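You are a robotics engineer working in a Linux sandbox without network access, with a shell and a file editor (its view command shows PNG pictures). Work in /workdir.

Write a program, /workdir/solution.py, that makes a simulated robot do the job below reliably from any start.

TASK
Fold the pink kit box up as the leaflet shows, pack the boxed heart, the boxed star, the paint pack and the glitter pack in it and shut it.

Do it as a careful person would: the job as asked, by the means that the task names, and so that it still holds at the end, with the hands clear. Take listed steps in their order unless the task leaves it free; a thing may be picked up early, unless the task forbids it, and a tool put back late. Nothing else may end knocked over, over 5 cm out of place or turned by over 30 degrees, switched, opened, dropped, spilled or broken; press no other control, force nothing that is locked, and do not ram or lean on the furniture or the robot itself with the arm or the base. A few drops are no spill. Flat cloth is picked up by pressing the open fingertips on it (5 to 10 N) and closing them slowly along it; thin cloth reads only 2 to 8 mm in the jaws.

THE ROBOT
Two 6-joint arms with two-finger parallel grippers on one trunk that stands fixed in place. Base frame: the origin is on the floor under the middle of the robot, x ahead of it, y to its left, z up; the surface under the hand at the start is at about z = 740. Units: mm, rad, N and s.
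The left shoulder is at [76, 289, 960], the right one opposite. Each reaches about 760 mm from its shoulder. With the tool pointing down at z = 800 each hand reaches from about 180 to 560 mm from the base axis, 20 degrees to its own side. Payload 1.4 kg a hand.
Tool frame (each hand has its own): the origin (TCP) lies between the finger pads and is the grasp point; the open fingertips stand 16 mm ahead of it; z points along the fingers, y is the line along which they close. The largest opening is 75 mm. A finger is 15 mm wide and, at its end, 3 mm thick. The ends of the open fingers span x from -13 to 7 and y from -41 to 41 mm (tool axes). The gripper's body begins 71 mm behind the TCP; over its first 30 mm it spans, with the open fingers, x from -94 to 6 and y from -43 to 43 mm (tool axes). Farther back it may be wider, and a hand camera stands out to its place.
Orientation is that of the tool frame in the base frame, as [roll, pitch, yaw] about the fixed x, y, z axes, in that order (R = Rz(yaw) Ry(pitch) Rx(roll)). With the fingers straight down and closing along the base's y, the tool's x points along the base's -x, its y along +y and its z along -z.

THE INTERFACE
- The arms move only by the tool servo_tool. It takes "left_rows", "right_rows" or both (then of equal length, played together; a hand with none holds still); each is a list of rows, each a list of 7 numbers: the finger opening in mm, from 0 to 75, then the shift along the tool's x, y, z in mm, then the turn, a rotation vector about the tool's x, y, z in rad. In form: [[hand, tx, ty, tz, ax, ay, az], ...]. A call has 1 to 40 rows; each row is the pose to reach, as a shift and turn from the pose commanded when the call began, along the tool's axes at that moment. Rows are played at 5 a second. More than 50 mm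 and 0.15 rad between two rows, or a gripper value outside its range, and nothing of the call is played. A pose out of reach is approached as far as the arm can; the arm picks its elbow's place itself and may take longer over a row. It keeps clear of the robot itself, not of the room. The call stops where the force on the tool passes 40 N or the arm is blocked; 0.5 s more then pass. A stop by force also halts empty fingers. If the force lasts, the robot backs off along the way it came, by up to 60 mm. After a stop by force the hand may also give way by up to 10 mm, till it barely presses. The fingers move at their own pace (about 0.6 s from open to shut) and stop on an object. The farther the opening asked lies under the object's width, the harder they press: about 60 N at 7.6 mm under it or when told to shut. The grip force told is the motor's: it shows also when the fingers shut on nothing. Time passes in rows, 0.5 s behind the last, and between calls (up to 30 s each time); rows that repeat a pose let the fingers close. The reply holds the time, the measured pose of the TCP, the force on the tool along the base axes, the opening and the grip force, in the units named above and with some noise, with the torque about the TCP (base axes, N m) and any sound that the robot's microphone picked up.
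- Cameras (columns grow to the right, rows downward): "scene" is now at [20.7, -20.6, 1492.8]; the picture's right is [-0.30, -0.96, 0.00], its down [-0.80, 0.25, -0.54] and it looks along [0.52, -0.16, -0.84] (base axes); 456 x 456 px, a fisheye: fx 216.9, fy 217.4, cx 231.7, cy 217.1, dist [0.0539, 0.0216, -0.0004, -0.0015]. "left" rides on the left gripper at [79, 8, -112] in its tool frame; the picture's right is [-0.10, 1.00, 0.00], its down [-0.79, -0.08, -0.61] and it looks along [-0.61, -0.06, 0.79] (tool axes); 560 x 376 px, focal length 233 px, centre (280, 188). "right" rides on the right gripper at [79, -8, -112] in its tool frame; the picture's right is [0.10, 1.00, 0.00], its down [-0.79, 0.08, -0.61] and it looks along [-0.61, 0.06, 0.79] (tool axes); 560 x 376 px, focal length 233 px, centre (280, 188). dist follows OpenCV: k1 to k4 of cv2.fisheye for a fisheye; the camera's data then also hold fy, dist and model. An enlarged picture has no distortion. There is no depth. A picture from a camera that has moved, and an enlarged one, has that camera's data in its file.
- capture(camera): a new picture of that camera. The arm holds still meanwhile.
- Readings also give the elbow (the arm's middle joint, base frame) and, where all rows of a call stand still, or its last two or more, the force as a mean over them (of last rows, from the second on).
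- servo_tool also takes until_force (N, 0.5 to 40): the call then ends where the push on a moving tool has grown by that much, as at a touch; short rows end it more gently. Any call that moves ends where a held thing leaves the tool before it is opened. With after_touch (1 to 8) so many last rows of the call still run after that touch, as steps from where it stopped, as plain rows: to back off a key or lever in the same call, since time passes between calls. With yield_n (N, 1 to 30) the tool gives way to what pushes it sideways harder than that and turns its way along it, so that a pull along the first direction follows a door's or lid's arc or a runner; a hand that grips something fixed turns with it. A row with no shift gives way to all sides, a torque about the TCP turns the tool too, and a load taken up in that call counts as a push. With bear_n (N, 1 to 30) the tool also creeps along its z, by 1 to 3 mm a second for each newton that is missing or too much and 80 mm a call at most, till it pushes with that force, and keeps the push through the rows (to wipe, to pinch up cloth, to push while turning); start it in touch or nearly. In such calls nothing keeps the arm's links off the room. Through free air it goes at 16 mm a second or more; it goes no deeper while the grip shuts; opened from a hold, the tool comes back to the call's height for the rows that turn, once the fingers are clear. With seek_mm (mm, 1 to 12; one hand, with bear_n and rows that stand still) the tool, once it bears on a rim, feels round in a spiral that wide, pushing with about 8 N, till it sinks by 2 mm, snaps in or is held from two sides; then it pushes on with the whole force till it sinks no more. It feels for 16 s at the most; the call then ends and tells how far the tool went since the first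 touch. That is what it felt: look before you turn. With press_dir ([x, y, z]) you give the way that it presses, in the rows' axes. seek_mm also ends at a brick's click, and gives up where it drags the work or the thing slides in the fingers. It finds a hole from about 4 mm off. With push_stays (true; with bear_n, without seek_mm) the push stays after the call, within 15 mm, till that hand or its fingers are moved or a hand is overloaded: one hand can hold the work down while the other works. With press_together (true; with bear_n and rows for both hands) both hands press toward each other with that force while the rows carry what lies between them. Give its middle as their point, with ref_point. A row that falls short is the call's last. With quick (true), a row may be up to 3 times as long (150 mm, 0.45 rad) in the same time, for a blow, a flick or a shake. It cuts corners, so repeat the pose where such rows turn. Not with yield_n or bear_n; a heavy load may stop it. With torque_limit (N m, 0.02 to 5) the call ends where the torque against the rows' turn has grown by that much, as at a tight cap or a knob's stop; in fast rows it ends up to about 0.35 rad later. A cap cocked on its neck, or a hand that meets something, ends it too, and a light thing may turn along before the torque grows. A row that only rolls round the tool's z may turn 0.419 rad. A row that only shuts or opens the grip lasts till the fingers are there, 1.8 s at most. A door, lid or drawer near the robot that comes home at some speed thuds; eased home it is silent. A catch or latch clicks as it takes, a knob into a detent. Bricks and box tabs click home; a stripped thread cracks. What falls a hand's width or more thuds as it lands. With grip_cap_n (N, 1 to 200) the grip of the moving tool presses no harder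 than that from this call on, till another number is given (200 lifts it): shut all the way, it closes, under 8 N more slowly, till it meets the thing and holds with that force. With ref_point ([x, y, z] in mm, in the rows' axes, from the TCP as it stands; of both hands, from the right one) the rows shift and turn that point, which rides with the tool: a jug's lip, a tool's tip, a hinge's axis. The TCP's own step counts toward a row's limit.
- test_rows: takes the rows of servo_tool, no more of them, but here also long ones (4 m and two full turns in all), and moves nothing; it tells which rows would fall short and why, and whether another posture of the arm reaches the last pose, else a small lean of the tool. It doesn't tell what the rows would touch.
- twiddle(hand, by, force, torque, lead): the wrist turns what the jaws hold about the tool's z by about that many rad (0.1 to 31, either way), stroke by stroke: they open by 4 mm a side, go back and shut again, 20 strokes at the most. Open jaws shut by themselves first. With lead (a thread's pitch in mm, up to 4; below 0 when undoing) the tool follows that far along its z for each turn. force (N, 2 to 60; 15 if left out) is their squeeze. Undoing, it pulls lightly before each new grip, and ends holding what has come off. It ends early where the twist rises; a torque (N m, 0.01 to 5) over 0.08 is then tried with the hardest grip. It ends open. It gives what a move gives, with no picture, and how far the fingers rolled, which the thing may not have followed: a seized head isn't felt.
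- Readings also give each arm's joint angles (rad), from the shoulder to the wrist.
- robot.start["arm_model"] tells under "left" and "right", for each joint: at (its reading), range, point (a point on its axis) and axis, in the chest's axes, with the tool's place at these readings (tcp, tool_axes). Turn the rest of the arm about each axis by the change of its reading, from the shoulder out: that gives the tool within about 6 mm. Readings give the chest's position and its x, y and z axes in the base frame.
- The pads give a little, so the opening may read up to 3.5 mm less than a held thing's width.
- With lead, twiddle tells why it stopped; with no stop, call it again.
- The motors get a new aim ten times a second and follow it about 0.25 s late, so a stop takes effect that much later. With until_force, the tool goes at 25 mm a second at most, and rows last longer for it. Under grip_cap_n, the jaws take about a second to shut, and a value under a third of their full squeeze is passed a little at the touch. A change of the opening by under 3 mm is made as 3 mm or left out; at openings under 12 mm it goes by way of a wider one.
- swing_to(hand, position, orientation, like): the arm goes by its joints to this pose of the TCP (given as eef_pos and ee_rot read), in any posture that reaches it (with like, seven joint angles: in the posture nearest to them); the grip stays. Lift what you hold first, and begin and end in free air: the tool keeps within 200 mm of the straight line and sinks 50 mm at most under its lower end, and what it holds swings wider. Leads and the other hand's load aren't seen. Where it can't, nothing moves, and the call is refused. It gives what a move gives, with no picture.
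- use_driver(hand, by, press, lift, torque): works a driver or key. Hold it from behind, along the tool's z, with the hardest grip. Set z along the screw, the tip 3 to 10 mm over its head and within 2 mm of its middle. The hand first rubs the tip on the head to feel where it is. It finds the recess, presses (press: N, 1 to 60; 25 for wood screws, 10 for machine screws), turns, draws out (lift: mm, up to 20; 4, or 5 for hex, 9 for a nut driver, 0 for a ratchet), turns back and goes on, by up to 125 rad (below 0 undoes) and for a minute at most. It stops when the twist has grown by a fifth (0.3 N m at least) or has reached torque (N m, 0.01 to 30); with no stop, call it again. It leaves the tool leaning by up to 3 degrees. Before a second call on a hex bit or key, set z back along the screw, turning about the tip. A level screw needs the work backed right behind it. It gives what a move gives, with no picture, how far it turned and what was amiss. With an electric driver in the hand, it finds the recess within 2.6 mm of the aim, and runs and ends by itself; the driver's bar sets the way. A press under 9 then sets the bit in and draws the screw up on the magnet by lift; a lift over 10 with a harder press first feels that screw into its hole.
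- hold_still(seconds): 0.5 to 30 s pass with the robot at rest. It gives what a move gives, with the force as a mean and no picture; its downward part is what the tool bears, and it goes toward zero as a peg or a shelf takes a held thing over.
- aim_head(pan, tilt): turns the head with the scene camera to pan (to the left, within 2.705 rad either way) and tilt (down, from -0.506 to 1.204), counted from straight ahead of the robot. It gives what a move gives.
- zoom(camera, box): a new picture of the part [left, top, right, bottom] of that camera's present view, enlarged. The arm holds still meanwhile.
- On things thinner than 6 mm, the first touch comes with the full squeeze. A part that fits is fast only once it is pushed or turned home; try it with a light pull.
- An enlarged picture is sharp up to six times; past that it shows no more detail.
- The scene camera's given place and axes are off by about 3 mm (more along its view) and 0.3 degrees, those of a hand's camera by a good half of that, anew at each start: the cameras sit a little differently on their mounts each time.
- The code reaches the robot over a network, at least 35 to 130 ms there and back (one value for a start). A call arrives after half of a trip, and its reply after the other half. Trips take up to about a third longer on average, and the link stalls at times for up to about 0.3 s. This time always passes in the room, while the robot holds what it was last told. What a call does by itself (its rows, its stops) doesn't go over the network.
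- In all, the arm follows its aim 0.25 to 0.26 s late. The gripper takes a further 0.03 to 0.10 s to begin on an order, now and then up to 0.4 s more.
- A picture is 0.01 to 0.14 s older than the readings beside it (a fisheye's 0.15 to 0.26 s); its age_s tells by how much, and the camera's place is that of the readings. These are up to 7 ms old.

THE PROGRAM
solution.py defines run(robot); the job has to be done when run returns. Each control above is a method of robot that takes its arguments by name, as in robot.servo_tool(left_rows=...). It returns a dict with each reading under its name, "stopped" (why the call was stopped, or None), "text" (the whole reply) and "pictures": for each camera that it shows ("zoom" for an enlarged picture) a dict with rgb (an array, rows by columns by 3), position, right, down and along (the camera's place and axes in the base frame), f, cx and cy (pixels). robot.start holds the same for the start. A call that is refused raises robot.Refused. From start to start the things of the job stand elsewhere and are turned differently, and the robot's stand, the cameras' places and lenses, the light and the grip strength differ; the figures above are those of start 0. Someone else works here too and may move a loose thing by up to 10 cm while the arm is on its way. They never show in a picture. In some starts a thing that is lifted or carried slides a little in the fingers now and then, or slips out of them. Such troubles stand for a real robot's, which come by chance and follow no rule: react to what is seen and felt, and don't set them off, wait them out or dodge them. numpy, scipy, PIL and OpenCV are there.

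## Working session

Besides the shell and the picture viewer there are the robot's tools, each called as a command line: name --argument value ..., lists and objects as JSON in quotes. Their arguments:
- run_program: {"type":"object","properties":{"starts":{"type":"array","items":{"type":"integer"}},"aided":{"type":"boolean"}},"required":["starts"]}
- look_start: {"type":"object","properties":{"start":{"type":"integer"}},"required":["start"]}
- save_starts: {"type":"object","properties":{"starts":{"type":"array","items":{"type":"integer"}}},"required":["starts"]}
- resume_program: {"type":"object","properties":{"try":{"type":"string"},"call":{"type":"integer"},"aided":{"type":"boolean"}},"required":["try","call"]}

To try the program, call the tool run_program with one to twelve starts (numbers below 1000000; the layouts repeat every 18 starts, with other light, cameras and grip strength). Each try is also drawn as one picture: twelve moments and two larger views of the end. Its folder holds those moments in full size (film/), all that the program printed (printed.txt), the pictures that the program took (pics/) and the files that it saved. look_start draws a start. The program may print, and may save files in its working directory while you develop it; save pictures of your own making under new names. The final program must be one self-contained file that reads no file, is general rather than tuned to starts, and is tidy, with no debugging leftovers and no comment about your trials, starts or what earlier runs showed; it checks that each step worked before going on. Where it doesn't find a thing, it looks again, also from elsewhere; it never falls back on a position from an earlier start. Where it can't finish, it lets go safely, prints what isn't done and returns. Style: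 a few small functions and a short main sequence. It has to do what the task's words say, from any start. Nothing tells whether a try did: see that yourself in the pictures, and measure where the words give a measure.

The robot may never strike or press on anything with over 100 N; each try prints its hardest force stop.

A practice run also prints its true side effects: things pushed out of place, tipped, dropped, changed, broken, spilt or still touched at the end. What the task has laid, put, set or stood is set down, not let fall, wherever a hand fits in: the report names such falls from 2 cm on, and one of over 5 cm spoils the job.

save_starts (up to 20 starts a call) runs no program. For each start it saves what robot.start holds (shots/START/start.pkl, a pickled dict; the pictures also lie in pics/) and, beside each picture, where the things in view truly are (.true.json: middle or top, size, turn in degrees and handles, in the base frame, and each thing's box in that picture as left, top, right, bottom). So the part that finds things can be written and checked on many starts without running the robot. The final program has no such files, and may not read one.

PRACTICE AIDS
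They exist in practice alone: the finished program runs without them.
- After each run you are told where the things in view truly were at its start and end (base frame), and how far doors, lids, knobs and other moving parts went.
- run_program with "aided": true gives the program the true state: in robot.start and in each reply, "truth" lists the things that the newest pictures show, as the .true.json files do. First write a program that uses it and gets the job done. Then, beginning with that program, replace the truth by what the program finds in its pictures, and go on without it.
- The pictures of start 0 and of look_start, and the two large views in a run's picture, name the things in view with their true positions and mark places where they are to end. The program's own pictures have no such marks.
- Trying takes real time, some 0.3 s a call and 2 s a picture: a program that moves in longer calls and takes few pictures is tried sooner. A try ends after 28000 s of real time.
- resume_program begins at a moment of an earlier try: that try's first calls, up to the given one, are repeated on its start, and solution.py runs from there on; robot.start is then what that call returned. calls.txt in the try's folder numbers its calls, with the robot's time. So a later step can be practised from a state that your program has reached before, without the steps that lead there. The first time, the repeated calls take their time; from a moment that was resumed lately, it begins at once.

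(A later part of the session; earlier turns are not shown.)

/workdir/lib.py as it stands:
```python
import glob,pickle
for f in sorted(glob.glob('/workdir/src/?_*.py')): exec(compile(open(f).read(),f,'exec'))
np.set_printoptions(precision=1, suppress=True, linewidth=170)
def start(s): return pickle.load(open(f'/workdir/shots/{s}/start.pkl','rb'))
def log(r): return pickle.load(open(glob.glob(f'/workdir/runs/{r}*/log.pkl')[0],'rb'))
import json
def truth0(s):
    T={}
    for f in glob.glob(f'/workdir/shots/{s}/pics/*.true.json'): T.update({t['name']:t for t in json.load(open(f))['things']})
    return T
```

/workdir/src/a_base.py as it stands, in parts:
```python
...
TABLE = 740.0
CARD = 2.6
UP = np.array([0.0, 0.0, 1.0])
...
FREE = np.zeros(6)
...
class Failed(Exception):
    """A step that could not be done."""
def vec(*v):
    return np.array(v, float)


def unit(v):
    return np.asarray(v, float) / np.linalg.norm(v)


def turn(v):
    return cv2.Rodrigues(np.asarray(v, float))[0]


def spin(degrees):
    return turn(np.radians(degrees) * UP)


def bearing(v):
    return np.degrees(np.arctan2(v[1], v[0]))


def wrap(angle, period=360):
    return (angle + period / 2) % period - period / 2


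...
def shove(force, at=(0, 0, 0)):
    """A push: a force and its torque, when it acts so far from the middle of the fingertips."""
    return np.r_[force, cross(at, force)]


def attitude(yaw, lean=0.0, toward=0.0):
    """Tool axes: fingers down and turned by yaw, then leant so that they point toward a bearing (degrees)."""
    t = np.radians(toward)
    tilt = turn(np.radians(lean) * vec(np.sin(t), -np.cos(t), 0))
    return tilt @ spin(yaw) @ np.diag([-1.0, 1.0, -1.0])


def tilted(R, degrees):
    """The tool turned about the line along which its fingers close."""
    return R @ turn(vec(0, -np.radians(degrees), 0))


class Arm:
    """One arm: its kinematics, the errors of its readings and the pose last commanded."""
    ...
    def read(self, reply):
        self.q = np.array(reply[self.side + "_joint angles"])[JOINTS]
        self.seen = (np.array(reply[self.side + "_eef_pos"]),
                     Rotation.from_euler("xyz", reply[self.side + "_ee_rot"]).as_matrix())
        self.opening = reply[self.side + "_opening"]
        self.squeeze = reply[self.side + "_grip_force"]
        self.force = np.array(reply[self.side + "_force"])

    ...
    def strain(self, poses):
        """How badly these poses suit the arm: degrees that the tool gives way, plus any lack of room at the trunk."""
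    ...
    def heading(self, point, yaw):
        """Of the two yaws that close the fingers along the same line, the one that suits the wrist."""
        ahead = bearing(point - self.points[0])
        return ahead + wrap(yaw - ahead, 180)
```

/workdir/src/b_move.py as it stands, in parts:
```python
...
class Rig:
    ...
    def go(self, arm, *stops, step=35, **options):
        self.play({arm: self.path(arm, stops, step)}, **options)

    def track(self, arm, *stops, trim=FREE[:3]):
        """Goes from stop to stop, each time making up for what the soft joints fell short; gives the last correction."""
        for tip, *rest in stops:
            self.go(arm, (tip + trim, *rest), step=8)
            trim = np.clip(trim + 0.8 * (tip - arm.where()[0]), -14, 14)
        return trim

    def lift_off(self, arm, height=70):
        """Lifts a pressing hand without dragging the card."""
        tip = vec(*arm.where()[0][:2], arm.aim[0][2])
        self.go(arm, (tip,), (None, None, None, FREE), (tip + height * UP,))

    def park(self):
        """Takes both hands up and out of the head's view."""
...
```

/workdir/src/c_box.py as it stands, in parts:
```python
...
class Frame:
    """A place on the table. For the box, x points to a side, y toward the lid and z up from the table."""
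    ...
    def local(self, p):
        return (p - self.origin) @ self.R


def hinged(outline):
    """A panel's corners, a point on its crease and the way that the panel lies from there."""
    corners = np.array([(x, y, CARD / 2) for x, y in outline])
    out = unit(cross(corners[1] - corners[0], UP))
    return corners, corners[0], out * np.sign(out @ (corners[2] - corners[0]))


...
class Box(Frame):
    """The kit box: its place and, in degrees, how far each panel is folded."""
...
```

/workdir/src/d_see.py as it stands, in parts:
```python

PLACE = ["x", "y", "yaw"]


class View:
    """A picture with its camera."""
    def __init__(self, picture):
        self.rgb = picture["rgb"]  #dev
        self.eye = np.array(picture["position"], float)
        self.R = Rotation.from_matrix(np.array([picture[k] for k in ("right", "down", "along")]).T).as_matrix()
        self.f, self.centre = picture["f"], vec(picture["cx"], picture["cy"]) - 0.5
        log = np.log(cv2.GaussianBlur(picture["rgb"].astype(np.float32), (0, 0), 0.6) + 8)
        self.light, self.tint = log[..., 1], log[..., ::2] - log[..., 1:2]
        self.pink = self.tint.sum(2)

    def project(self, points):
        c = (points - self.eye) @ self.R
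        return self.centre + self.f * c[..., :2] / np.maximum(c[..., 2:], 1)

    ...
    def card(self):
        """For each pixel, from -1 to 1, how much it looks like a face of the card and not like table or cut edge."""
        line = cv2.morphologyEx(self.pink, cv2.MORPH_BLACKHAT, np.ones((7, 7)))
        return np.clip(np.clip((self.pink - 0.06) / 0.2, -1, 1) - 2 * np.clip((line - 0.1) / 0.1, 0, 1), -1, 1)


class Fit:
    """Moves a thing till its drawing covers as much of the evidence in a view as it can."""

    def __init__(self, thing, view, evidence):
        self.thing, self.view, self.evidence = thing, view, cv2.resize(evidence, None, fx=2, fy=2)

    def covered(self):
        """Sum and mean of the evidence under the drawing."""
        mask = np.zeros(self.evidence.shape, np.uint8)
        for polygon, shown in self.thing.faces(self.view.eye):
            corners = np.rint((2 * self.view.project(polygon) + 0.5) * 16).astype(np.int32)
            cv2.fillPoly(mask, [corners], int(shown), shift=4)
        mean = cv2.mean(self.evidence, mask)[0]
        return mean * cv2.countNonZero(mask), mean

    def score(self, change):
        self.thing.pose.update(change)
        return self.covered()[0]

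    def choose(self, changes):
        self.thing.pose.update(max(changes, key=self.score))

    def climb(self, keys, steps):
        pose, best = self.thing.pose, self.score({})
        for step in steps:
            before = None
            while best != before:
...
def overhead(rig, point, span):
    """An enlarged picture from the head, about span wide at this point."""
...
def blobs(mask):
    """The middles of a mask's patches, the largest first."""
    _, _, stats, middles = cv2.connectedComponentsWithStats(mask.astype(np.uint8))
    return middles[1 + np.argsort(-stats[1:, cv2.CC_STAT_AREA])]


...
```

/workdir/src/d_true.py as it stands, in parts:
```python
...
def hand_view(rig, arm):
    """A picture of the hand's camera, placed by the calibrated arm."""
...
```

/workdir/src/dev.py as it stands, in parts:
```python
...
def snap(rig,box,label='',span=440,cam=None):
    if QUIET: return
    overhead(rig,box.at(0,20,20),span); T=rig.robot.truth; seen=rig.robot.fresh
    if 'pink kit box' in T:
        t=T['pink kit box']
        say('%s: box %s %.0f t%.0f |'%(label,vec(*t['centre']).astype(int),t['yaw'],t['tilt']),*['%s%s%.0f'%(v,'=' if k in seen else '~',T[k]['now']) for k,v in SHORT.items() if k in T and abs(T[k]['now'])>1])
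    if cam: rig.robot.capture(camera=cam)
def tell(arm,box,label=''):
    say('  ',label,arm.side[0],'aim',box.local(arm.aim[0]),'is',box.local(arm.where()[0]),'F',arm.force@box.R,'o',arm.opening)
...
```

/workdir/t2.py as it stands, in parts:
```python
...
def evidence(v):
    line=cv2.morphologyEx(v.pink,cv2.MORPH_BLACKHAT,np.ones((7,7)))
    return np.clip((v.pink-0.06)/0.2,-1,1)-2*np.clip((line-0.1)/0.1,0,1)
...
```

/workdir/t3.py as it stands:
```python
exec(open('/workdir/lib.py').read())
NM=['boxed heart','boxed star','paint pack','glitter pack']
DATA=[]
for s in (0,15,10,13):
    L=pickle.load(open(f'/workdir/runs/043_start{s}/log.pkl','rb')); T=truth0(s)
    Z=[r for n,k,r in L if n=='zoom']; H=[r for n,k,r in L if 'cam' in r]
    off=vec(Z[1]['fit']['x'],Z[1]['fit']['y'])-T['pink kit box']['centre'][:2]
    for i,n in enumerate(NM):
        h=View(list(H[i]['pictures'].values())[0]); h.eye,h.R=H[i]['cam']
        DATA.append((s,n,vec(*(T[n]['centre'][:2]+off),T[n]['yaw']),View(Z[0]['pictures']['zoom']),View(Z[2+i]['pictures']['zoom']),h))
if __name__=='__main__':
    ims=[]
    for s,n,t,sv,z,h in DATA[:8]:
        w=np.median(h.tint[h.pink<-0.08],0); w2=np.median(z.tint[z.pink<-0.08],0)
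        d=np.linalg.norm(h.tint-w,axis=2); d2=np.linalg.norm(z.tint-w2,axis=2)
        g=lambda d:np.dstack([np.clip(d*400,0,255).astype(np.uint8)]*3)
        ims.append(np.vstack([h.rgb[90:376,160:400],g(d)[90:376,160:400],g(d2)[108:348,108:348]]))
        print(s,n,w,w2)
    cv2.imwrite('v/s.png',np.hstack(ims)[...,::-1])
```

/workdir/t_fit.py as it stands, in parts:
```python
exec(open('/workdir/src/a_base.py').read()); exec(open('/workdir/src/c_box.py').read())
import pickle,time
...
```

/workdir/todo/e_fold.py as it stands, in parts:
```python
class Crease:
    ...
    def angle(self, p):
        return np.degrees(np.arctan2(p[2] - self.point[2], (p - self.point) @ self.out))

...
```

View /workdir/v/s.png

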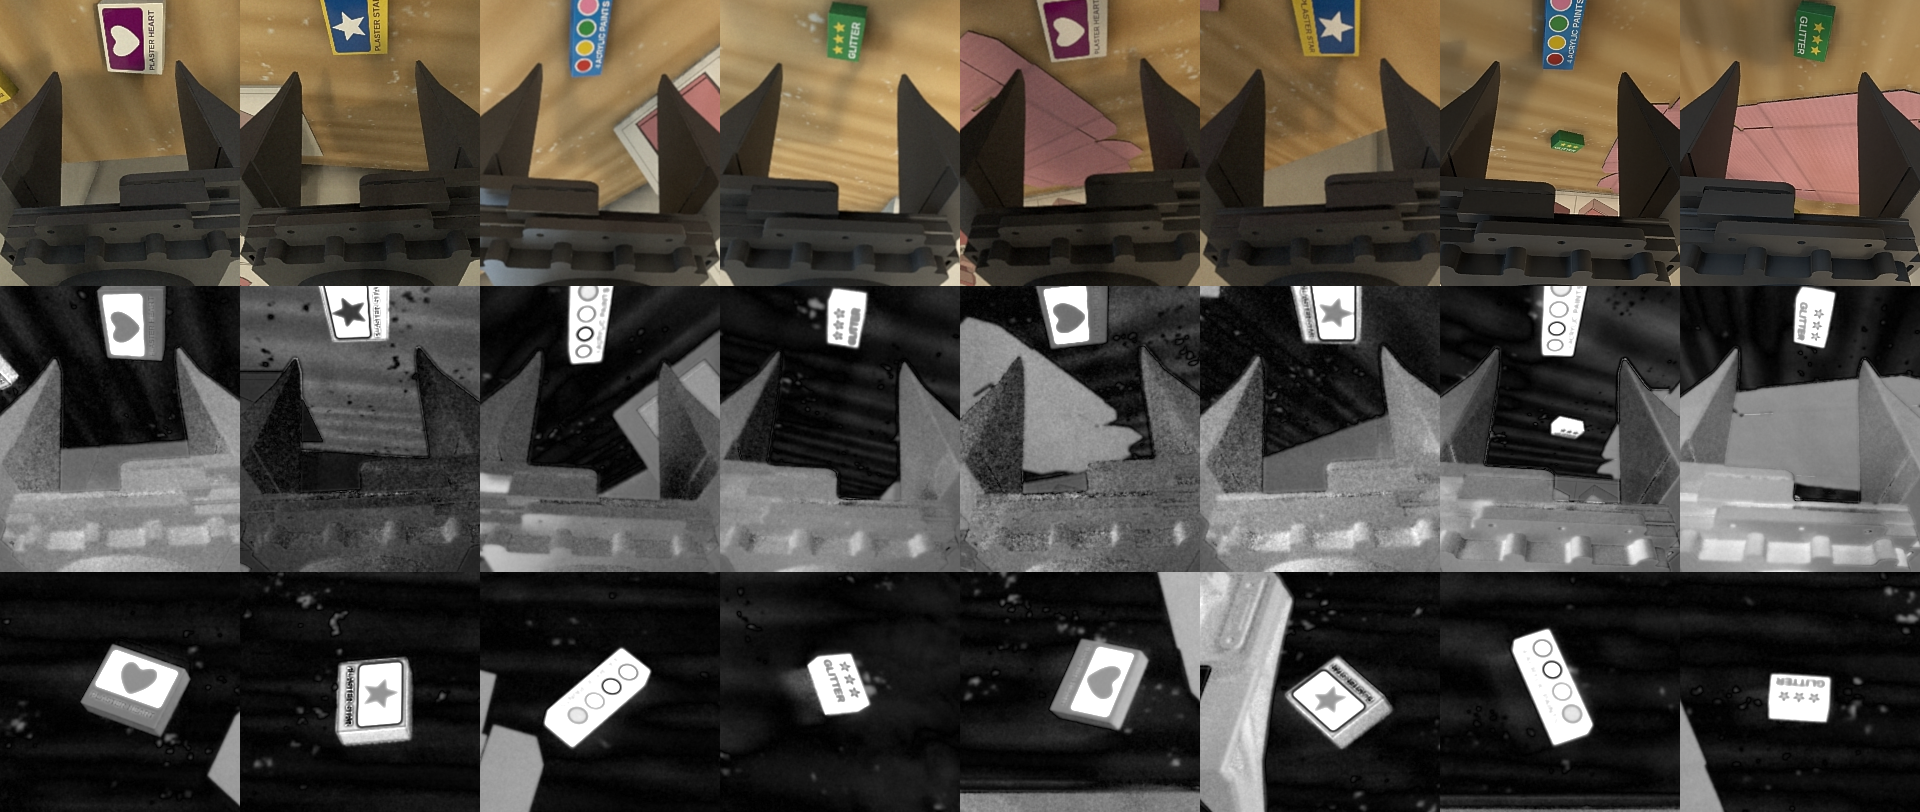

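```bash
cd /workdir; python3 - <<'EOF'
s=open('src/d_see.py').read()
old=s[s.index('class Fit:'):s.index('    def score(self, change):')]
new='''class Fit:
    """Moves a thing till its drawing covers as much of the evidence in a view as it can."""

    def __init__(self, thing, view, evidence):
        self.thing, self.view, self.evidence = thing, view, cv2.resize(evidence, None, fx=2, fy=2)

    def covered(self):
        """Sum and mean of the evidence under the drawing."""
        faces = [(2 * self.view.project(polygon) + 0.5, shown) for polygon, shown in self.thing.faces(self.view.eye)]
        corners, size = np.concatenate([polygon for polygon, _ in faces]), np.array(self.evidence.shape[1::-1])
        low = np.clip(corners.min(0), 0, size - 1).astype(int)
        high = np.clip(corners.max(0) + 2, low + 1, size).astype(int)
        mask = np.zeros((high - low)[::-1], np.uint8)
        for polygon, shown in faces:
            cv2.fillPoly(mask, [np.rint(16 * (polygon - low)).astype(np.int32)], int(shown), shift=4)
        mean = cv2.mean(self.evidence[low[1]:high[1], low[0]:high[0]], mask)[0]
        return mean * cv2.countNonZero(mask), mean

'''
s=s.replace(old,new)
s=s.replace('''        self.light, self.tint = log[..., 1], log[..., ::2] - log[..., 1:2]
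        self.pink = self.tint.sum(2)
''','''        self.tint = log[..., ::2] - log[..., 1:2]
        self.pink = self.tint.sum(2)
        self.tint -= np.median(self.tint[self.pink <= max(-0.14, np.percentile(self.pink, 3))], 0)
''')
s=s.replace('''

class Fit:''','''
    def unlike(self, colour):
        """How far each pixel's tint, taken relative to the wood's, lies from this one."""
        return np.linalg.norm(self.tint - np.float32(colour), axis=2)

    def goods(self):
        """For each pixel, from -1 to 1, how much it differs from both the table and the card."""
        odd = np.minimum(np.minimum(self.unlike((0, 0)), self.unlike(PINK)), 0.5)
        return np.clip((odd - 0.06 - 0.3 * np.maximum(cv2.dilate(odd, np.ones((5, 5))), 0.25)) / 0.08, -1, 1)


class Fit:''',1)
s=s.replace('''PLACE = ["x", "y", "yaw"]
''','''PLACE = ["x", "y", "yaw"]
PINK = (0.11, 0.38)
''')
open('src/d_see.py','w').write(s)
s=open('src/c_box.py').read()
s+='''

class Item(Frame):
    """One of the things to pack: a block with its long side along x."""
    swing = 2

    def __init__(self, name, size, key, mean):
        super().__init__(0, 0, 0)
        self.name, self.size, self.key, self.mean = name, vec(*size), key, vec(*mean)

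    def faces(self, eye):
        corners = self.origin + (np.array(list(product((-0.5, 0.5), (-0.5, 0.5), (0, 1)))) * self.size) @ self.R.T
        for face in ([1, 3, 7, 5], [0, 1, 3, 2], [4, 5, 7, 6], [0, 1, 5, 4], [2, 3, 7, 6]):
            yield corners[face], True
'''
open('src/c_box.py','w').write(s)
EOF
cat > t4.py <<'EOF'
exec(open('t3.py').read().split("if __name__")[0])
import time
SZ={'boxed heart':(56,46,17),'boxed star':(56,46,17),'paint pack':(75,26,17),'glitter pack':(40,26,17)}
rng=np.random.default_rng(0)
for s,n,t,*views in sorted(DATA,key=lambda d:d[1]):
    out=[]
    for v in views:
        it=Item(n,SZ[n],0,(0,0)); f=Fit(it,v,v.goods()); c=[]; t0=time.time(); p0=t[:2]+rng.normal(size=2)*6
        for yaw in range(0,180,30):
            it.pose.update(x=p0[0],y=p0[1],yaw=yaw); c.append(f.climb(PLACE,(4,2,1,0.5,0.25)))
        f.choose(c); m=vec(*[Fit(it,v,v.tint[...,k].copy()).covered()[1] for k in (0,1)])
        out.append('%s q%.2f (%.2f %.2f)'%(vec(*(it.origin[:2]-t[:2]),wrap(it.yaw-t[2],180)),f.covered()[1],*m))
    print(s,n[:7],*out,'%.1fs'%(time.time()-t0))
EOF
python3 t4.py
```

```text
0 boxed h [-3.   2.2 -0.5] q0.34 (0.07 0.40) [-3.7  2.4  0. ] q0.82 (0.12 0.52) [-1.5  0.9 -0.5] q0.81 (0.26 0.66) 0.3s
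15 boxed h [ 3.6 -2.1  0. ] q0.38 (0.02 0.38) [ 3.3 -1.1  0. ] q0.81 (0.11 0.54) [1.  2.2 0. ] q0.78 (0.11 0.51) 0.3s
10 boxed h [ 1.  -1.8 -2. ] q0.39 (0.01 0.32) [ 0.5 -1.6  0. ] q0.82 (0.04 0.47) [-3.3 -0.6  0. ] q0.77 (0.24 0.62) 0.3s
13 boxed h [-1.  -1.2  0. ] q0.43 (0.03 0.41) [ 0.2  0.2 -1. ] q0.83 (0.09 0.52) [-4.7  3.4 -0.5] q0.83 (0.20 0.62) 0.3s
0 boxed s [-4.6  2.1 -6. ] q0.65 (-0.15 0.04) [-1.5  3.2  0. ] q0.88 (-0.24 0.08) [-3.5  1.1  0. ] q0.86 (-0.27 0.07) 0.3s
15 boxed s [-1.6 -3.3 88. ] q0.59 (-0.12 0.02) [ 0.5 -2.   0. ] q0.87 (-0.23 0.08) [-0.5  0.6  0. ] q0.88 (-0.29 0.10) 0.3s
10 boxed s [-1.9 -5.3  1. ] q0.69 (-0.13 0.01) [-0.3 -0.  -1. ] q0.88 (-0.23 0.09) [-3.8  2.1  0.5] q0.89 (-0.31 0.10) 0.3s
13 boxed s [-1.9  1.2  0. ] q0.66 (-0.15 0.06) [ 0.1 -0.9  0. ] q0.87 (-0.23 0.09) [-4.  1. -1.] q0.85 (-0.30 0.11) 0.3s
0 glitter [-1.2 -4.9  4. ] q0.94 (-0.53 -0.08) [-1.1 -2.7  1. ] q0.98 (-0.62 -0.17) [ 1.  -1.6  1. ] q0.96 (-0.58 -0.11) 0.3s
15 glitter [0.  2.4 2. ] q0.88 (-0.46 -0.17) [0.3 2.4 0. ] q0.96 (-0.64 -0.19) [-0.1  1.8  0.5] q0.95 (-0.69 -0.15) 0.2s
10 glitter [-2.1  1.5 -3. ] q0.83 (-0.45 -0.17) [-1.6  1.3 -1. ] q0.95 (-0.64 -0.18) [ 1.  -2.3  0.5] q0.95 (-0.67 -0.18) 0.2s
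13 glitter [-1.  -1.6  1. ] q0.87 (-0.48 -0.14) [-1.2 -1.2 -0.5] q0.98 (-0.66 -0.17) [-3.2  0.1  0. ] q0.93 (-0.69 -0.20) 0.2s
0 paint p [-0.5 -0.7 -1. ] q0.84 (-0.36 0.46) [ 0.4 -0.2  0. ] q0.92 (-0.51 0.49) [-1.7  1.6 -1. ] q0.86 (-0.47 0.46) 0.2s
15 paint p [ 1.8  3.  -1. ] q0.82 (-0.34 0.45) [1.6 3.5 0.5] q0.89 (-0.49 0.44) [ 1.5  4.  -1. ] q0.90 (-0.55 0.49) 0.3s
10 paint p [2.3 1.  2. ] q0.78 (-0.31 0.44) [1.2 1.8 0. ] q0.90 (-0.46 0.44) [2.7 2.1 0. ] q0.89 (-0.46 0.47) 0.3s
13 paint p [-1.7 -3.6 -2. ] q0.84 (-0.37 0.48) [-0.3 -2.2 -1. ] q0.91 (-0.51 0.47) [-1.  -0.6 -1. ] q0.93 (-0.56 0.46) 0.3s
```

```bash
cd /workdir; cat > t5.py <<'EOF'
exec(open('/workdir/lib.py').read())
NM=['boxed heart','boxed star','paint pack','glitter pack']
SZ={'boxed heart':(56,46,17),'boxed star':(56,46,17),'paint pack':(75,26,17),'glitter pack':(40,26,17)}
for s in (0,15,10,13):
    L=pickle.load(open(f'/workdir/runs/043_start{s}/log.pkl','rb')); T=truth0(s)
    Z=[r for n,k,r in L if n=='zoom']; sh=[]
    for z in Z:
        if 'fit' not in z: continue
        v=View(z['pictures']['zoom']); b=Box(0,0,0); b.pose.update(z['fit']); f=Fit(b,v,v.card()); eye=v.eye
        def score(d):
            v.eye=eye+d*unit(eye-b.origin); f.climb(PLACE,(0.5,0.25)); return f.score({})
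        sh.append(max(range(-16,17,2),key=score))
    P=[vec(z['fit']['x'],z['fit']['y']) for z in Z if 'fit' in z][:1]; Q=[T['pink kit box']['centre'][:2]]
    for i,n in enumerate(NM):
        v=View(Z[2+i]['pictures']['zoom']); it=Item(n,SZ[n],0,(0,0)); it.pose.update(x=T[n]['centre'][0],y=T[n]['centre'][1],yaw=T[n]['yaw']); Fit(it,v,v.goods()).climb(PLACE,(4,2,1,.5,.25)); P.append(it.origin[:2]); Q.append(T[n]['centre'][:2])
    P=np.array(P)@[1,1j]; Q=np.array(Q)@[1,1j]; k=np.vdot(Q-Q.mean(),P-P.mean())/np.vdot(Q-Q.mean(),Q-Q.mean())
    print(s,sh,'true shift %.1f rot %.2f'%(-(abs(k)-1)*np.linalg.norm(eye-b.origin),np.degrees(np.angle(k))),np.abs(P-P.mean()-k*(Q-Q.mean())))
EOF
python3 t5.py
```

```text
0 [-4, -4, -4] true shift -6.8 rot 0.25 [1.4 0.6 0.4 0.3 0.7]
15 [6, 8, 8] true shift 9.1 rot -0.09 [0.9 0.6 0.4 0.1 0.2]
10 [16, 14, 14] true shift 4.3 rot -0.01 [0.9 0.5 1.  0.8 0.7]
13 [-4, -4, -4] true shift -1.2 rot -0.04 [0.9 0.5 0.5 0.9 0.9]
```

```bash
cd /workdir; cat >> src/d_see.py <<'EOF'


def spot_item(view, item):
    """Tries the item's shape on the patches of its key colour; tells whether one of them is the item."""
    fit, found = Fit(item, view, view.goods()), []
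    tints = [Fit(item, view, view.tint[..., k].copy()) for k in (0, 1)]
    key = (view.unlike(item.key) < 0.55 * np.linalg.norm(item.key)).astype(np.uint8)
    places = [view.point(pixel, 17) for pixel in blobs(cv2.dilate(key, np.ones((3, 3))))]
    for x, y, _ in [p for p in places if 150 < p[0] < 720 and abs(p[1]) < 560][:5]:
        trials = []
        for yaw in range(0, 180, 30):
            item.pose.update(x=x, y=y, yaw=yaw)
            trials.append(fit.climb(PLACE, (4, 2, 1, 0.5, 0.25)))
        fit.choose(trials)
        miss = np.linalg.norm([tint.covered()[1] for tint in tints] - item.mean)
        if miss < 0.27 and fit.covered()[1] > 0.2:
            found.append((miss - 0.2 * fit.covered()[1], dict(item.pose)))
    if found:
        item.pose.update(min(found, key=lambda entry: entry[0])[1])
    return bool(found)


def find_item(rig, item, view):
    """Finds the item in the head's survey and then from close by; failing that, with the hands' cameras."""
    if spot_item(view, item) and spot_item(overhead(rig, item.origin, 300), item):
        return
    for arm, y in product(rig.arms, (400, 230, 60)):
        rig.park()
        rig.go(arm, (vec(440, y * arm.sign, TABLE + 170), attitude(0), 0, FREE))
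        if spot_item(hand_view(rig, arm), item):
            return rig.park()
    raise Failed(f"the {item.name} is not to be seen")
EOF
cat > src/e_fold.py <<'EOF'


class Crease:
    """A crease of the box: a point on it, the way its flap lies when flat and the flap's length."""

    def __init__(self, box, x, y, way, length, height=CARD / 2):
        self.point, self.length, self.bearing = box.at(x, y, height), length, box.yaw + way
        self.out = spin(self.bearing)[:, 0]

    def axes(self, angle):
        """Along the flap and normal to it, when it is folded by this angle."""
        a = np.radians(angle)
        return np.cos(a) * self.out + np.sin(a) * UP, np.cos(a) * UP - np.sin(a) * self.out

    def at(self, angle, radius, under=0.0):
        along, normal = self.axes(angle)
        return self.point + radius * along - under * normal

    def force(self, angle, size):
        return shove(size * self.axes(angle)[1])

    def tool(self, arm, lean):
        """Fingers that close across the crease and point toward the flap's side by lean."""
        return attitude(arm.heading(self.point, self.bearing + 90), lean, self.bearing)


class Straddle:
    """An open hand astride a crease: one fingertip pins the card behind it, the other's pad takes the flap's edge."""

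    def __init__(self, arm, crease, tilt, start):
        self.arm, self.crease, self.tilt, self.start = arm, crease, tilt, start
        self.behind = 68 - crease.length * np.cos(np.radians(start))

    def pose(self, roll, opening, ask, push, on_one=True):
        crease = self.crease
        half = (opening / 2 + 1.5) * crease.axes(roll)[0]
        force = -push * UP - (roll > 0) * push / 6 * crease.out
        return (crease.at(0, -self.behind, -CARD / 2) + half, tilted(crease.tool(self.arm, roll), self.tilt), ask,
                shove(force, -half * on_one))

    def reach(self, angle, radius, under=0.0):
        """From the pinning fingertip to a point on the flap, and that line's slope."""
        way = self.crease.at(angle, radius, under) - self.crease.at(0, -self.behind, -CARD / 2)
        return way, np.degrees(np.arcsin(unit(way)[2]))

    def rolled(self, angle, push):
        """The hand rolled about the pinning fingertip till the flap stands at this angle."""
        if angle < 120:
            way, slope = self.reach(angle, self.crease.length)
            roll = min(30, slope - max(0, self.reach(self.start, self.crease.length)[1] - 2)) if angle < 110 else 30
        else:
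            way, roll = self.reach(angle, self.behind / 2, 2.8)
        opening = way @ self.crease.axes(roll)[0] - 1.5
        return self.pose(roll, opening, max(12, opening - np.interp(angle, [80, 110], [10, 3])), push, angle < 160)


def easiest(options, strain):
    """The first option that suits the arm, or else the one that suits it best."""
    tried = []
    for option in options:
        tried.append((strain(option), option))
        if tried[-1][0] < 1:
            break
    return min(tried, key=lambda entry: entry[0])[1]


def creases(box, panel):
    """The places along a flat-lying panel's crease at which a hand can take it, the best first."""
    if panel == "flap":
        return [Crease(box, x, 221, 90, 36.5) for x in (0, 20, -20)]
    name, s = panel
    if name == "wing":
        return [Crease(box, s * 83, 177, 90 - 90 * s, 35.5)]
    return [Crease(box, s * 86.5, y, 90 - 90 * s, 45) for y in (0, 18, -18, 36, -36)]


def pry(rig, box, panel, upto=0, hold=0, press=24, squeeze=13):
    """Bends a panel up by one stage. The pad keeps its edge only so far, so a flat one takes three stages to fold."""
    now = box.pose[panel]
    start, upto, hold = (0, 57, 0) if now < 15 else (26, 84, 0) if now < 35 else (43, upto, hold)
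    places = creases(box, panel)
    arms = sorted(rig.arms, key=lambda arm: np.linalg.norm(places[0].point - arm.points[0]))
    options = [Straddle(arm, crease, tilt, start) for tilt in (0, 10, -10, 20, -20, 30) for crease in places for arm in arms]
    hand = easiest(options, lambda o: o.arm.strain([o.rolled(a, 0) for a in range(start, upto, 15)]))
    arm = hand.arm
    say('pry', panel, start, arm.side, 'tilt', hand.tilt, box.local(hand.crease.point))  #dev
    tip, R = hand.pose(2 if start else -2.5, 74.5, 0, 0)[:2]
    rig.go(arm, (tip + 80 * UP, R, 74.5, FREE), (tip + 40 * UP,), grip_cap_n=squeeze)
    tip = tip + rig.track(arm, (tip + 30 * UP,)) * vec(1, 1, 0)
    landing = [(tip + 4 * UP,), (tip + UP,), (tip, R, None, shove(-4 * UP))]
    if start:
        rig.go(arm, *landing, hand.pose(2, 74.5, 74.5, press), step=7)
        tell(arm, box, 'landed')  #dev
    else:
        rig.go(arm, *landing, (tip, R, None, shove(-0.7 * press * UP)), step=7)
        tell(arm, box, 'landed')  #dev
        for ask in np.array([22, 17, 12]) + hand.crease.length - 2.5:
            rig.go(arm, (None, None, ask))
            if arm.opening > ask + 2:
                break
        hand.behind = arm.opening + 1.5 - hand.crease.length
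        say('  bite', ask, arm.opening)  #dev
    rig.go(arm, *[hand.rolled(a, press) for a in (start, start, *range(start, upto + 1, 3))])
    tell(arm, box, 'rolled'); snap(rig, box, 'roll')  #dev
    if hold:
        rig.robot.hold_still(seconds=hold)
    back = [hand.rolled(a, 8) for a in range(upto, min(80, (start + upto) // 2 - 10), -10)]
    rig.go(arm, *[(tip, R, min(75, ask + min(20, 4 * k)), push) for k, (tip, R, ask, push) in enumerate(back, 1 if hold else 5)],
           grip_cap_n=200)
    rig.lift_off(arm)


def sliding(arm, box, grip, hold):
    """The poses, as far as they suit the arm, of a hand that slides the box to the work place and turns it there."""
    middle, poses = vec(0, 49, 0), []
    a, b, swing = box.at(*middle), WORK.at(*middle), wrap(WORK.yaw - box.yaw)
    for t in np.linspace(0, 1, 13):
        R = spin(box.yaw + swing * t)
        poses.append((a + (b - a) * min(1, 3 * t) + R @ (grip - middle), R @ hold))
        if arm.strain(poses[-1:]) > 2:
            return poses[:-1]
    return poses


def carry(rig, box):
    """Takes the box by a standing side and slides it toward the work place."""
    options = ((arm, side, sliding(arm, box, vec(side * 88, y, 26), tilted(attitude(yaw), tilt)))
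               for tilt, y, arm, side, yaw in product((0, 15, -15), (0, 35, -35), rig.arms, (1, -1), (90, -90)))
    arm, side, way = easiest(options, lambda option: 13 - len(option[2]))
    say('carry', arm.side, side, len(way))  #dev
    if len(way) < 2:
        raise Failed("no hand reaches the box")
    (tip, R), aside = way[0], box.R @ vec(side * 4, 0, 0)
    rig.go(arm, (tip + aside + 70 * UP, R, 45, FREE))
    rig.go(arm, (tip + aside,), (tip, R, 20), (None, None, 0), step=15, grip_cap_n=30)
    say('  grip', arm.opening)  #dev
    rig.go(arm, *way, step=15)
    rig.go(arm, (None, None, 35), (None,), (arm.aim[0] + 70 * UP,), grip_cap_n=200)
    done = (len(way) - 1) / 12
    yaw = box.yaw + done * wrap(WORK.yaw - box.yaw)
    x, y, _ = way[-1][0] - spin(yaw) @ box.local(tip)
    box.pose.update(x=x, y=y, yaw=yaw)


def fold_ear(rig, box, ear):
    """Takes a standing ear by its faces and swings it in, well past square."""
    def along(angle):
        return box.R @ vec(-sx * np.sin(np.radians(angle)), sy * np.cos(np.radians(angle)), 0)

    def swung(angle, opening, height=29, out=0):
        tip = box.at(sx * (86.5 + out), sy * 58.5, height) + 40 * along(angle)
        ahead = bearing(tip - arm.points[0])
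        return tip, attitude(np.clip(midway + sx * sy * (angle - 75), ahead - 108, ahead + 108)), opening, FREE

    sx, (sy, arm) = ear[1], (-1, rig.left) if ear[0] == "front ear" else (1, rig.right)
    start = int(box.pose[ear]) if box.pose[ear] > 20 else 0
    midway = arm.heading(box.at(sx * 86.5, sy * 58.5, 0), bearing(along(75)))
    rig.go(arm, swung(start, 44, 85, 5), grip_cap_n=12)
    rig.go(arm, swung(start, 44, 29, 5), swung(start + 10, 20, out=2), swung(start + 20, 12), (None, None, 0), step=15)
    say('ear', ear, arm.opening)  #dev
    rig.go(arm, *[swung(a, 0) for a in range(145, start + 25, -10)[::-1]])
    tell(arm, box); snap(rig, box, 'swung')  #dev
    rig.robot.hold_still(seconds=10)
    rig.go(arm, *[swung(a, 0) for a in range(130, 84, -15)], (None, None, 30), swung(85, 30, 85), grip_cap_n=200)


def tip_up(rig, box, wall):
    """Tips the box by an ear over its front or back edge, so that the table bends that wall up."""
    def tipped(angle):
        Q = turn(-sy * np.radians(angle) * box.R[:, 0])
        return hinge + Q @ (ear - hinge), Q @ R, 0, shove(-min(7, angle) * UP)

    sy, arm = (-1, rig.left) if wall == "front wall" else (1, rig.right)
    hinge, ear = box.at(0, sy * 61.5, 0), box.at(48, sy * 60, 20)
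    R = attitude(arm.heading(ear, box.yaw))
    rig.go(arm, (ear + 70 * UP, R, 36, FREE))
    rig.go(arm, (ear,), (None, None, 0), step=15, grip_cap_n=40)
    say('tip', wall, arm.opening)  #dev
    rig.go(arm, *map(tipped, range(4, 41, 4)))
    tell(arm, box); snap(rig, box, 'tipped', 560)  #dev
    rig.go(arm, *map(tipped, range(36, -1, -4)), (None, None, 30), (ear + 70 * UP,), grip_cap_n=200)


def press_on(rig, arm, point, R, force):
    """Sets the shut fingertips down on a point and presses there."""
    rig.go(arm, (point + 60 * UP, R, 0, FREE), (point + 20 * UP,))
    point = point + rig.track(arm, (point + 12 * UP,), (point + 6 * UP,)) * vec(1, 1, 0)
    rig.go(arm, (point + 3 * UP,), (point,), (None, None, None, shove(-force * UP)), step=8)
    tell(arm, rig.box, 'press')  #dev


def roll_front(rig, box):
    """Raises the front wall and rolls its inner wall over the ears till the tabs click; the other hand pins the base."""
    def rolling(angle):
        lean = np.interp(angle, [120, 140, 190, 240], [30, 20, 20, 0])
        lead, across = top.at(angle, np.interp(angle, [185, 235], [28, 37]), 3), -top.axes(-lean)[0]
        back = np.interp(angle, [115, 140, 160, 185, 270], [-45, -88, -88, -63, -61])
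        opening = max(0, (box.local(lead)[1] - 1.5 - back) / np.cos(np.radians(lean)))
        half = (opening / 2 + 1.5) * across
        force = 8 * top.axes(angle)[1] if angle < 185 else 8 * np.cos(np.radians(angle)) * UP
        return lead - half, front.tool(arm, -lean), opening, shove(force, half)

    arm, holder = rig.arms
    front, top = Crease(box, 0, -61.5, -90, 94.5), Crease(box, 0, -58, -90, 42.5, 46.5)
    press_on(rig, holder, box.at(0, 20, CARD), attitude(30, 35, 80), 20)
    R = front.tool(arm, -35)
    rig.go(arm, (front.at(0, 110, -70), R, 0, FREE))
    rig.go(arm, (front.at(0, 108, -3),), step=15)
    raising = [(front.at(a, np.interp(a, [8, 40], [85, 77]), 3), R, 0, front.force(a + 20, 4)) for a in range(8, 101, 8)]
    rig.go(arm, (front.at(0, 87, -3),), *raising, step=10)
    tell(arm, box, 'up'); snap(rig, box, 'up')  #dev
    rig.go(arm, *map(rolling, range(120, 191, 5)), step=8)
    tell(arm, box, 'a190'); snap(rig, box)  #dev
    rig.go(arm, *map(rolling, range(195, 246, 5)), step=8)
    tell(arm, box, 'a245'); snap(rig, box)  #dev
    rig.go(arm, (box.at(0, -57, 16), None, 0, FREE), grip_cap_n=25)
    for force in (24, 30, 33):
        rig.go(arm, (box.at(0, -58, 12), None, 0, shove(-force * UP)), (None,), (None,))
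        if "click" in rig.heard:
            break
    tell(arm, box); snap(rig, box, 'pushed')  #dev
    rig.go(arm, (None, None, 0, FREE), (None, None, 24), (box.at(0, -58, 80),), grip_cap_n=200)
    rig.lift_off(holder)
    box.pose.update({"front wall": 90, "wall top": 84, "inner wall": 96})


def flatten_top(rig, box):
    """Presses the front wall's top down square, so that the lid's flap can pass over it."""
    press_on(rig, rig.left, box.at(0, -58, 49), attitude(rig.left.heading(box.origin, box.yaw + 90)), 25)
    rig.robot.hold_still(seconds=10)
    rig.lift_off(rig.left)
EOF
python3 - <<'EOF'
s=open('/workdir/src/c_box.py').read()
s=s.replace('''

def hinged(outline):''','''

WORK = Frame(385, 0, 180)


def hinged(outline):''')
open('/workdir/src/c_box.py','w').write(s)
EOF
cat > t6.py <<'EOF'
exec(open('/workdir/lib.py').read())
import time
say=lambda *a:None
class R: pass
for s in range(18):
    st=start(s); T=truth0(s); t=T['pink kit box']; box=Box(*t['centre'][:2],t['yaw']); arms=(Arm(st,'left'),Arm(st,'right')); out=[]; t0=time.time()
    for sd in (1,-1):
      for start_,upto in((0,57),(43,140)):
        places=creases(box,('side',sd)); A=sorted(arms,key=lambda arm: np.linalg.norm(places[0].point - arm.points[0]))
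        options = [Straddle(arm, crease, tilt, start_) for tilt in (0, 10, -10, 20, -20, 30) for crease in places for arm in A]
        f=lambda o: o.arm.strain([o.rolled(a, 0) for a in range(start_, upto, 15)])
        h=easiest(options,f); out.append('%s%+d/%+d:%.0f'%(h.arm.side[0],round(box.local(h.crease.point)[1]),h.tilt,f(h)))
    for k in range(4):
        options = (((tilt,y,arm.side[0],side), sliding(arm, box, vec(side * 88, y, 26), tilted(attitude(yaw), tilt)))
               for tilt, y, arm, side, yaw in product((0, 15, -15), (0, 35, -35), arms, (1, -1), (90, -90)))
        o,way=easiest(options,lambda o:13-len(o[1])); out.append(str(o)+str(len(way)))
        if len(way)==13 or len(way)<2: break
        done = (len(way) - 1) / 12; yaw = box.yaw + done * wrap(WORK.yaw - box.yaw); x, y, _ = way[-1][0] - spin(yaw) @ box.local(way[0][0]); box.pose.update(x=x, y=y, yaw=yaw)
    print(s,*out,'%.0fs'%(time.time()-t0))
EOF
python3 t6.py
```

```text
0 l+0/+0:0 l+0/+0:0 r+18/+0:0 l+0/+0:0 (0, 35, 'r', -1)13 1s
1 l+18/+0:0 r+0/+0:0 r+0/+0:0 r+0/+0:1 (0, 0, 'r', -1)13 1s
2 r+0/+0:0 r+0/+0:0 r-18/+0:0 r+0/+0:0 (0, 0, 'l', -1)13 1s
3 l-18/+10:0 l-36/+0:0 l-18/+0:0 l-36/+0:0 (0, 0, 'l', -1)13 4s
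4 r+0/+0:0 r+0/+0:0 l+0/+0:0 l+0/+0:0 (0, 0, 'l', 1)13 0s
5 r+0/+0:0 l+0/+0:0 l+0/+0:0 l+0/+0:0 (0, 0, 'l', 1)13 0s
6 r+0/+0:0 r+0/+0:0 r-18/+0:1 r+0/+0:1 (0, 0, 'l', -1)13 1s
7 r+0/+0:0 r+0/+0:0 l+0/+0:0 l+0/+0:0 (0, 0, 'l', 1)13 0s
8 r+0/+0:0 r+0/+0:0 l+0/+0:0 l+0/+0:0 (0, 0, 'l', 1)13 0s
9 r+0/+0:0 r+0/+0:0 r+0/+0:0 r+0/+0:1 (0, 0, 'l', -1)13 0s
10 r+18/+0:0 r+18/+0:0 l+0/+0:0 l+0/+0:0 (0, 0, 'l', -1)13 0s
11 r+0/+0:0 l+0/+0:0 l+0/+0:0 l+0/+0:0 (0, 0, 'l', 1)13 0s
12 l-18/+10:0 l-36/+0:1 l-18/+0:0 l-36/+0:1 (0, 0, 'l', -1)13 4s
13 l+0/+0:0 l+0/+0:0 l+0/+0:0 l+0/+0:0 (0, 35, 'l', 1)13 1s
14 l+0/+0:0 l+0/+0:0 l+0/+0:0 l+0/+0:0 (0, 0, 'r', -1)13 1s
15 l+0/+0:0 l+0/+0:0 l+0/+0:0 l+0/+0:0 (0, 0, 'l', 1)13 0s
16 l+0/+0:0 l+0/+0:1 l+0/+0:0 l+0/+0:0 (0, 0, 'l', 1)13 0s
17 l+0/+0:0 l+0/+0:0 l+0/+0:0 l+0/+0:0 (0, 0, 'l', 1)13 0s
```

```bash
cd /workdir; cat > t7.py <<'EOF'
exec(open('/workdir/lib.py').read())
print(sorted({n for s in range(18) for n in truth0(s) if 'pink' not in n}))
NM=['boxed heart','boxed star','paint pack','glitter pack']
for s,pts in ((13,[(1023-912,612-456),(1161-912,610-456),(998-912,502-456),(1161-912,497-456)]),(0,[(176,169),(315,161),(162,55),(328,46)]),(10,[(137,625-456),(272,620-456),(117,512-456),(281,508-456)]),(15,[(1061-912,141),(1193-912,141),(1048-912,30),(1203-912,30)])):
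    L=pickle.load(open(f'/workdir/runs/043_start{s}/log.pkl','rb')); v=View([r for n,k,r in L if n=='zoom'][0]['pictures']['zoom'])
    P=[v.point(vec(*p)) for p in pts[:2]]; w=np.linalg.norm(P[0]-P[1])
    h=min(range(0,450,2),key=lambda h:abs(np.linalg.norm(v.point(vec(*pts[2]),h)-v.point(vec(*pts[3]),h))-w))
    print(s,P,round(w),v.point(vec(*pts[2]),h),v.point(vec(*pts[3]),h))
for s in range(18):
    T=truth0(s); print(s,[(n[:7],int(T[n]['centre'][0]),int(T[n]['centre'][1]),int(wrap(T[n]['yaw'],180))) for n in NM if T[n]['centre'][0]>535],end='; ')
EOF
python3 t7.py
```

```text
['boxed heart', 'boxed star', 'end wall', 'glitter pack', 'long wall', 'paint pack']
13 [array([657.2, 369. , 740. ]), array([665.9, -64.8, 740. ])] 434 [818.2 378.5 988. ] [840.6 -54.8 988. ]
0 [array([606.2, 160.7, 740. ]), array([ 637.7, -269.3,  740. ])] 431 [768.1 170.  996. ] [ 805.8 -259.8  996. ]
10 [array([605.6, 280. , 740. ]), array([ 625.5, -134.7,  740. ])] 415 [ 754.2  280.9 1002. ] [ 770.9 -133.2 1002. ]
15 [array([720.2, 256.6, 740. ]), array([ 720.2, -170.5,  740. ])] 427 [890.4 254.8 988. ] [ 890.4 -173.1  988. ]
0 []; 1 [('boxed h', 556, 202, -63), ('glitter', 567, -229, 44)]; 2 [('boxed s', 581, 243, -26)]; 3 []; 4 []; 5 []; 6 [('boxed s', 546, 181, -75), ('paint p', 542, -310, -66)]; 7 [('boxed s', 548, 237, 20)]; 8 [('boxed s', 572, 210, 68)]; 9 [('boxed s', 569, 128, -19)]; 10 [('glitter', 545, -152, -86)]; 11 []; 12 []; 13 [('boxed s', 584, 267, 34), ('glitter', 544, -48, -12)]; 14 []; 15 []; 16 [('boxed h', 553, 238, -28), ('paint p', 598, -223, 0)]; 17 [('boxed s', 603, 285, -7)]; 
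```

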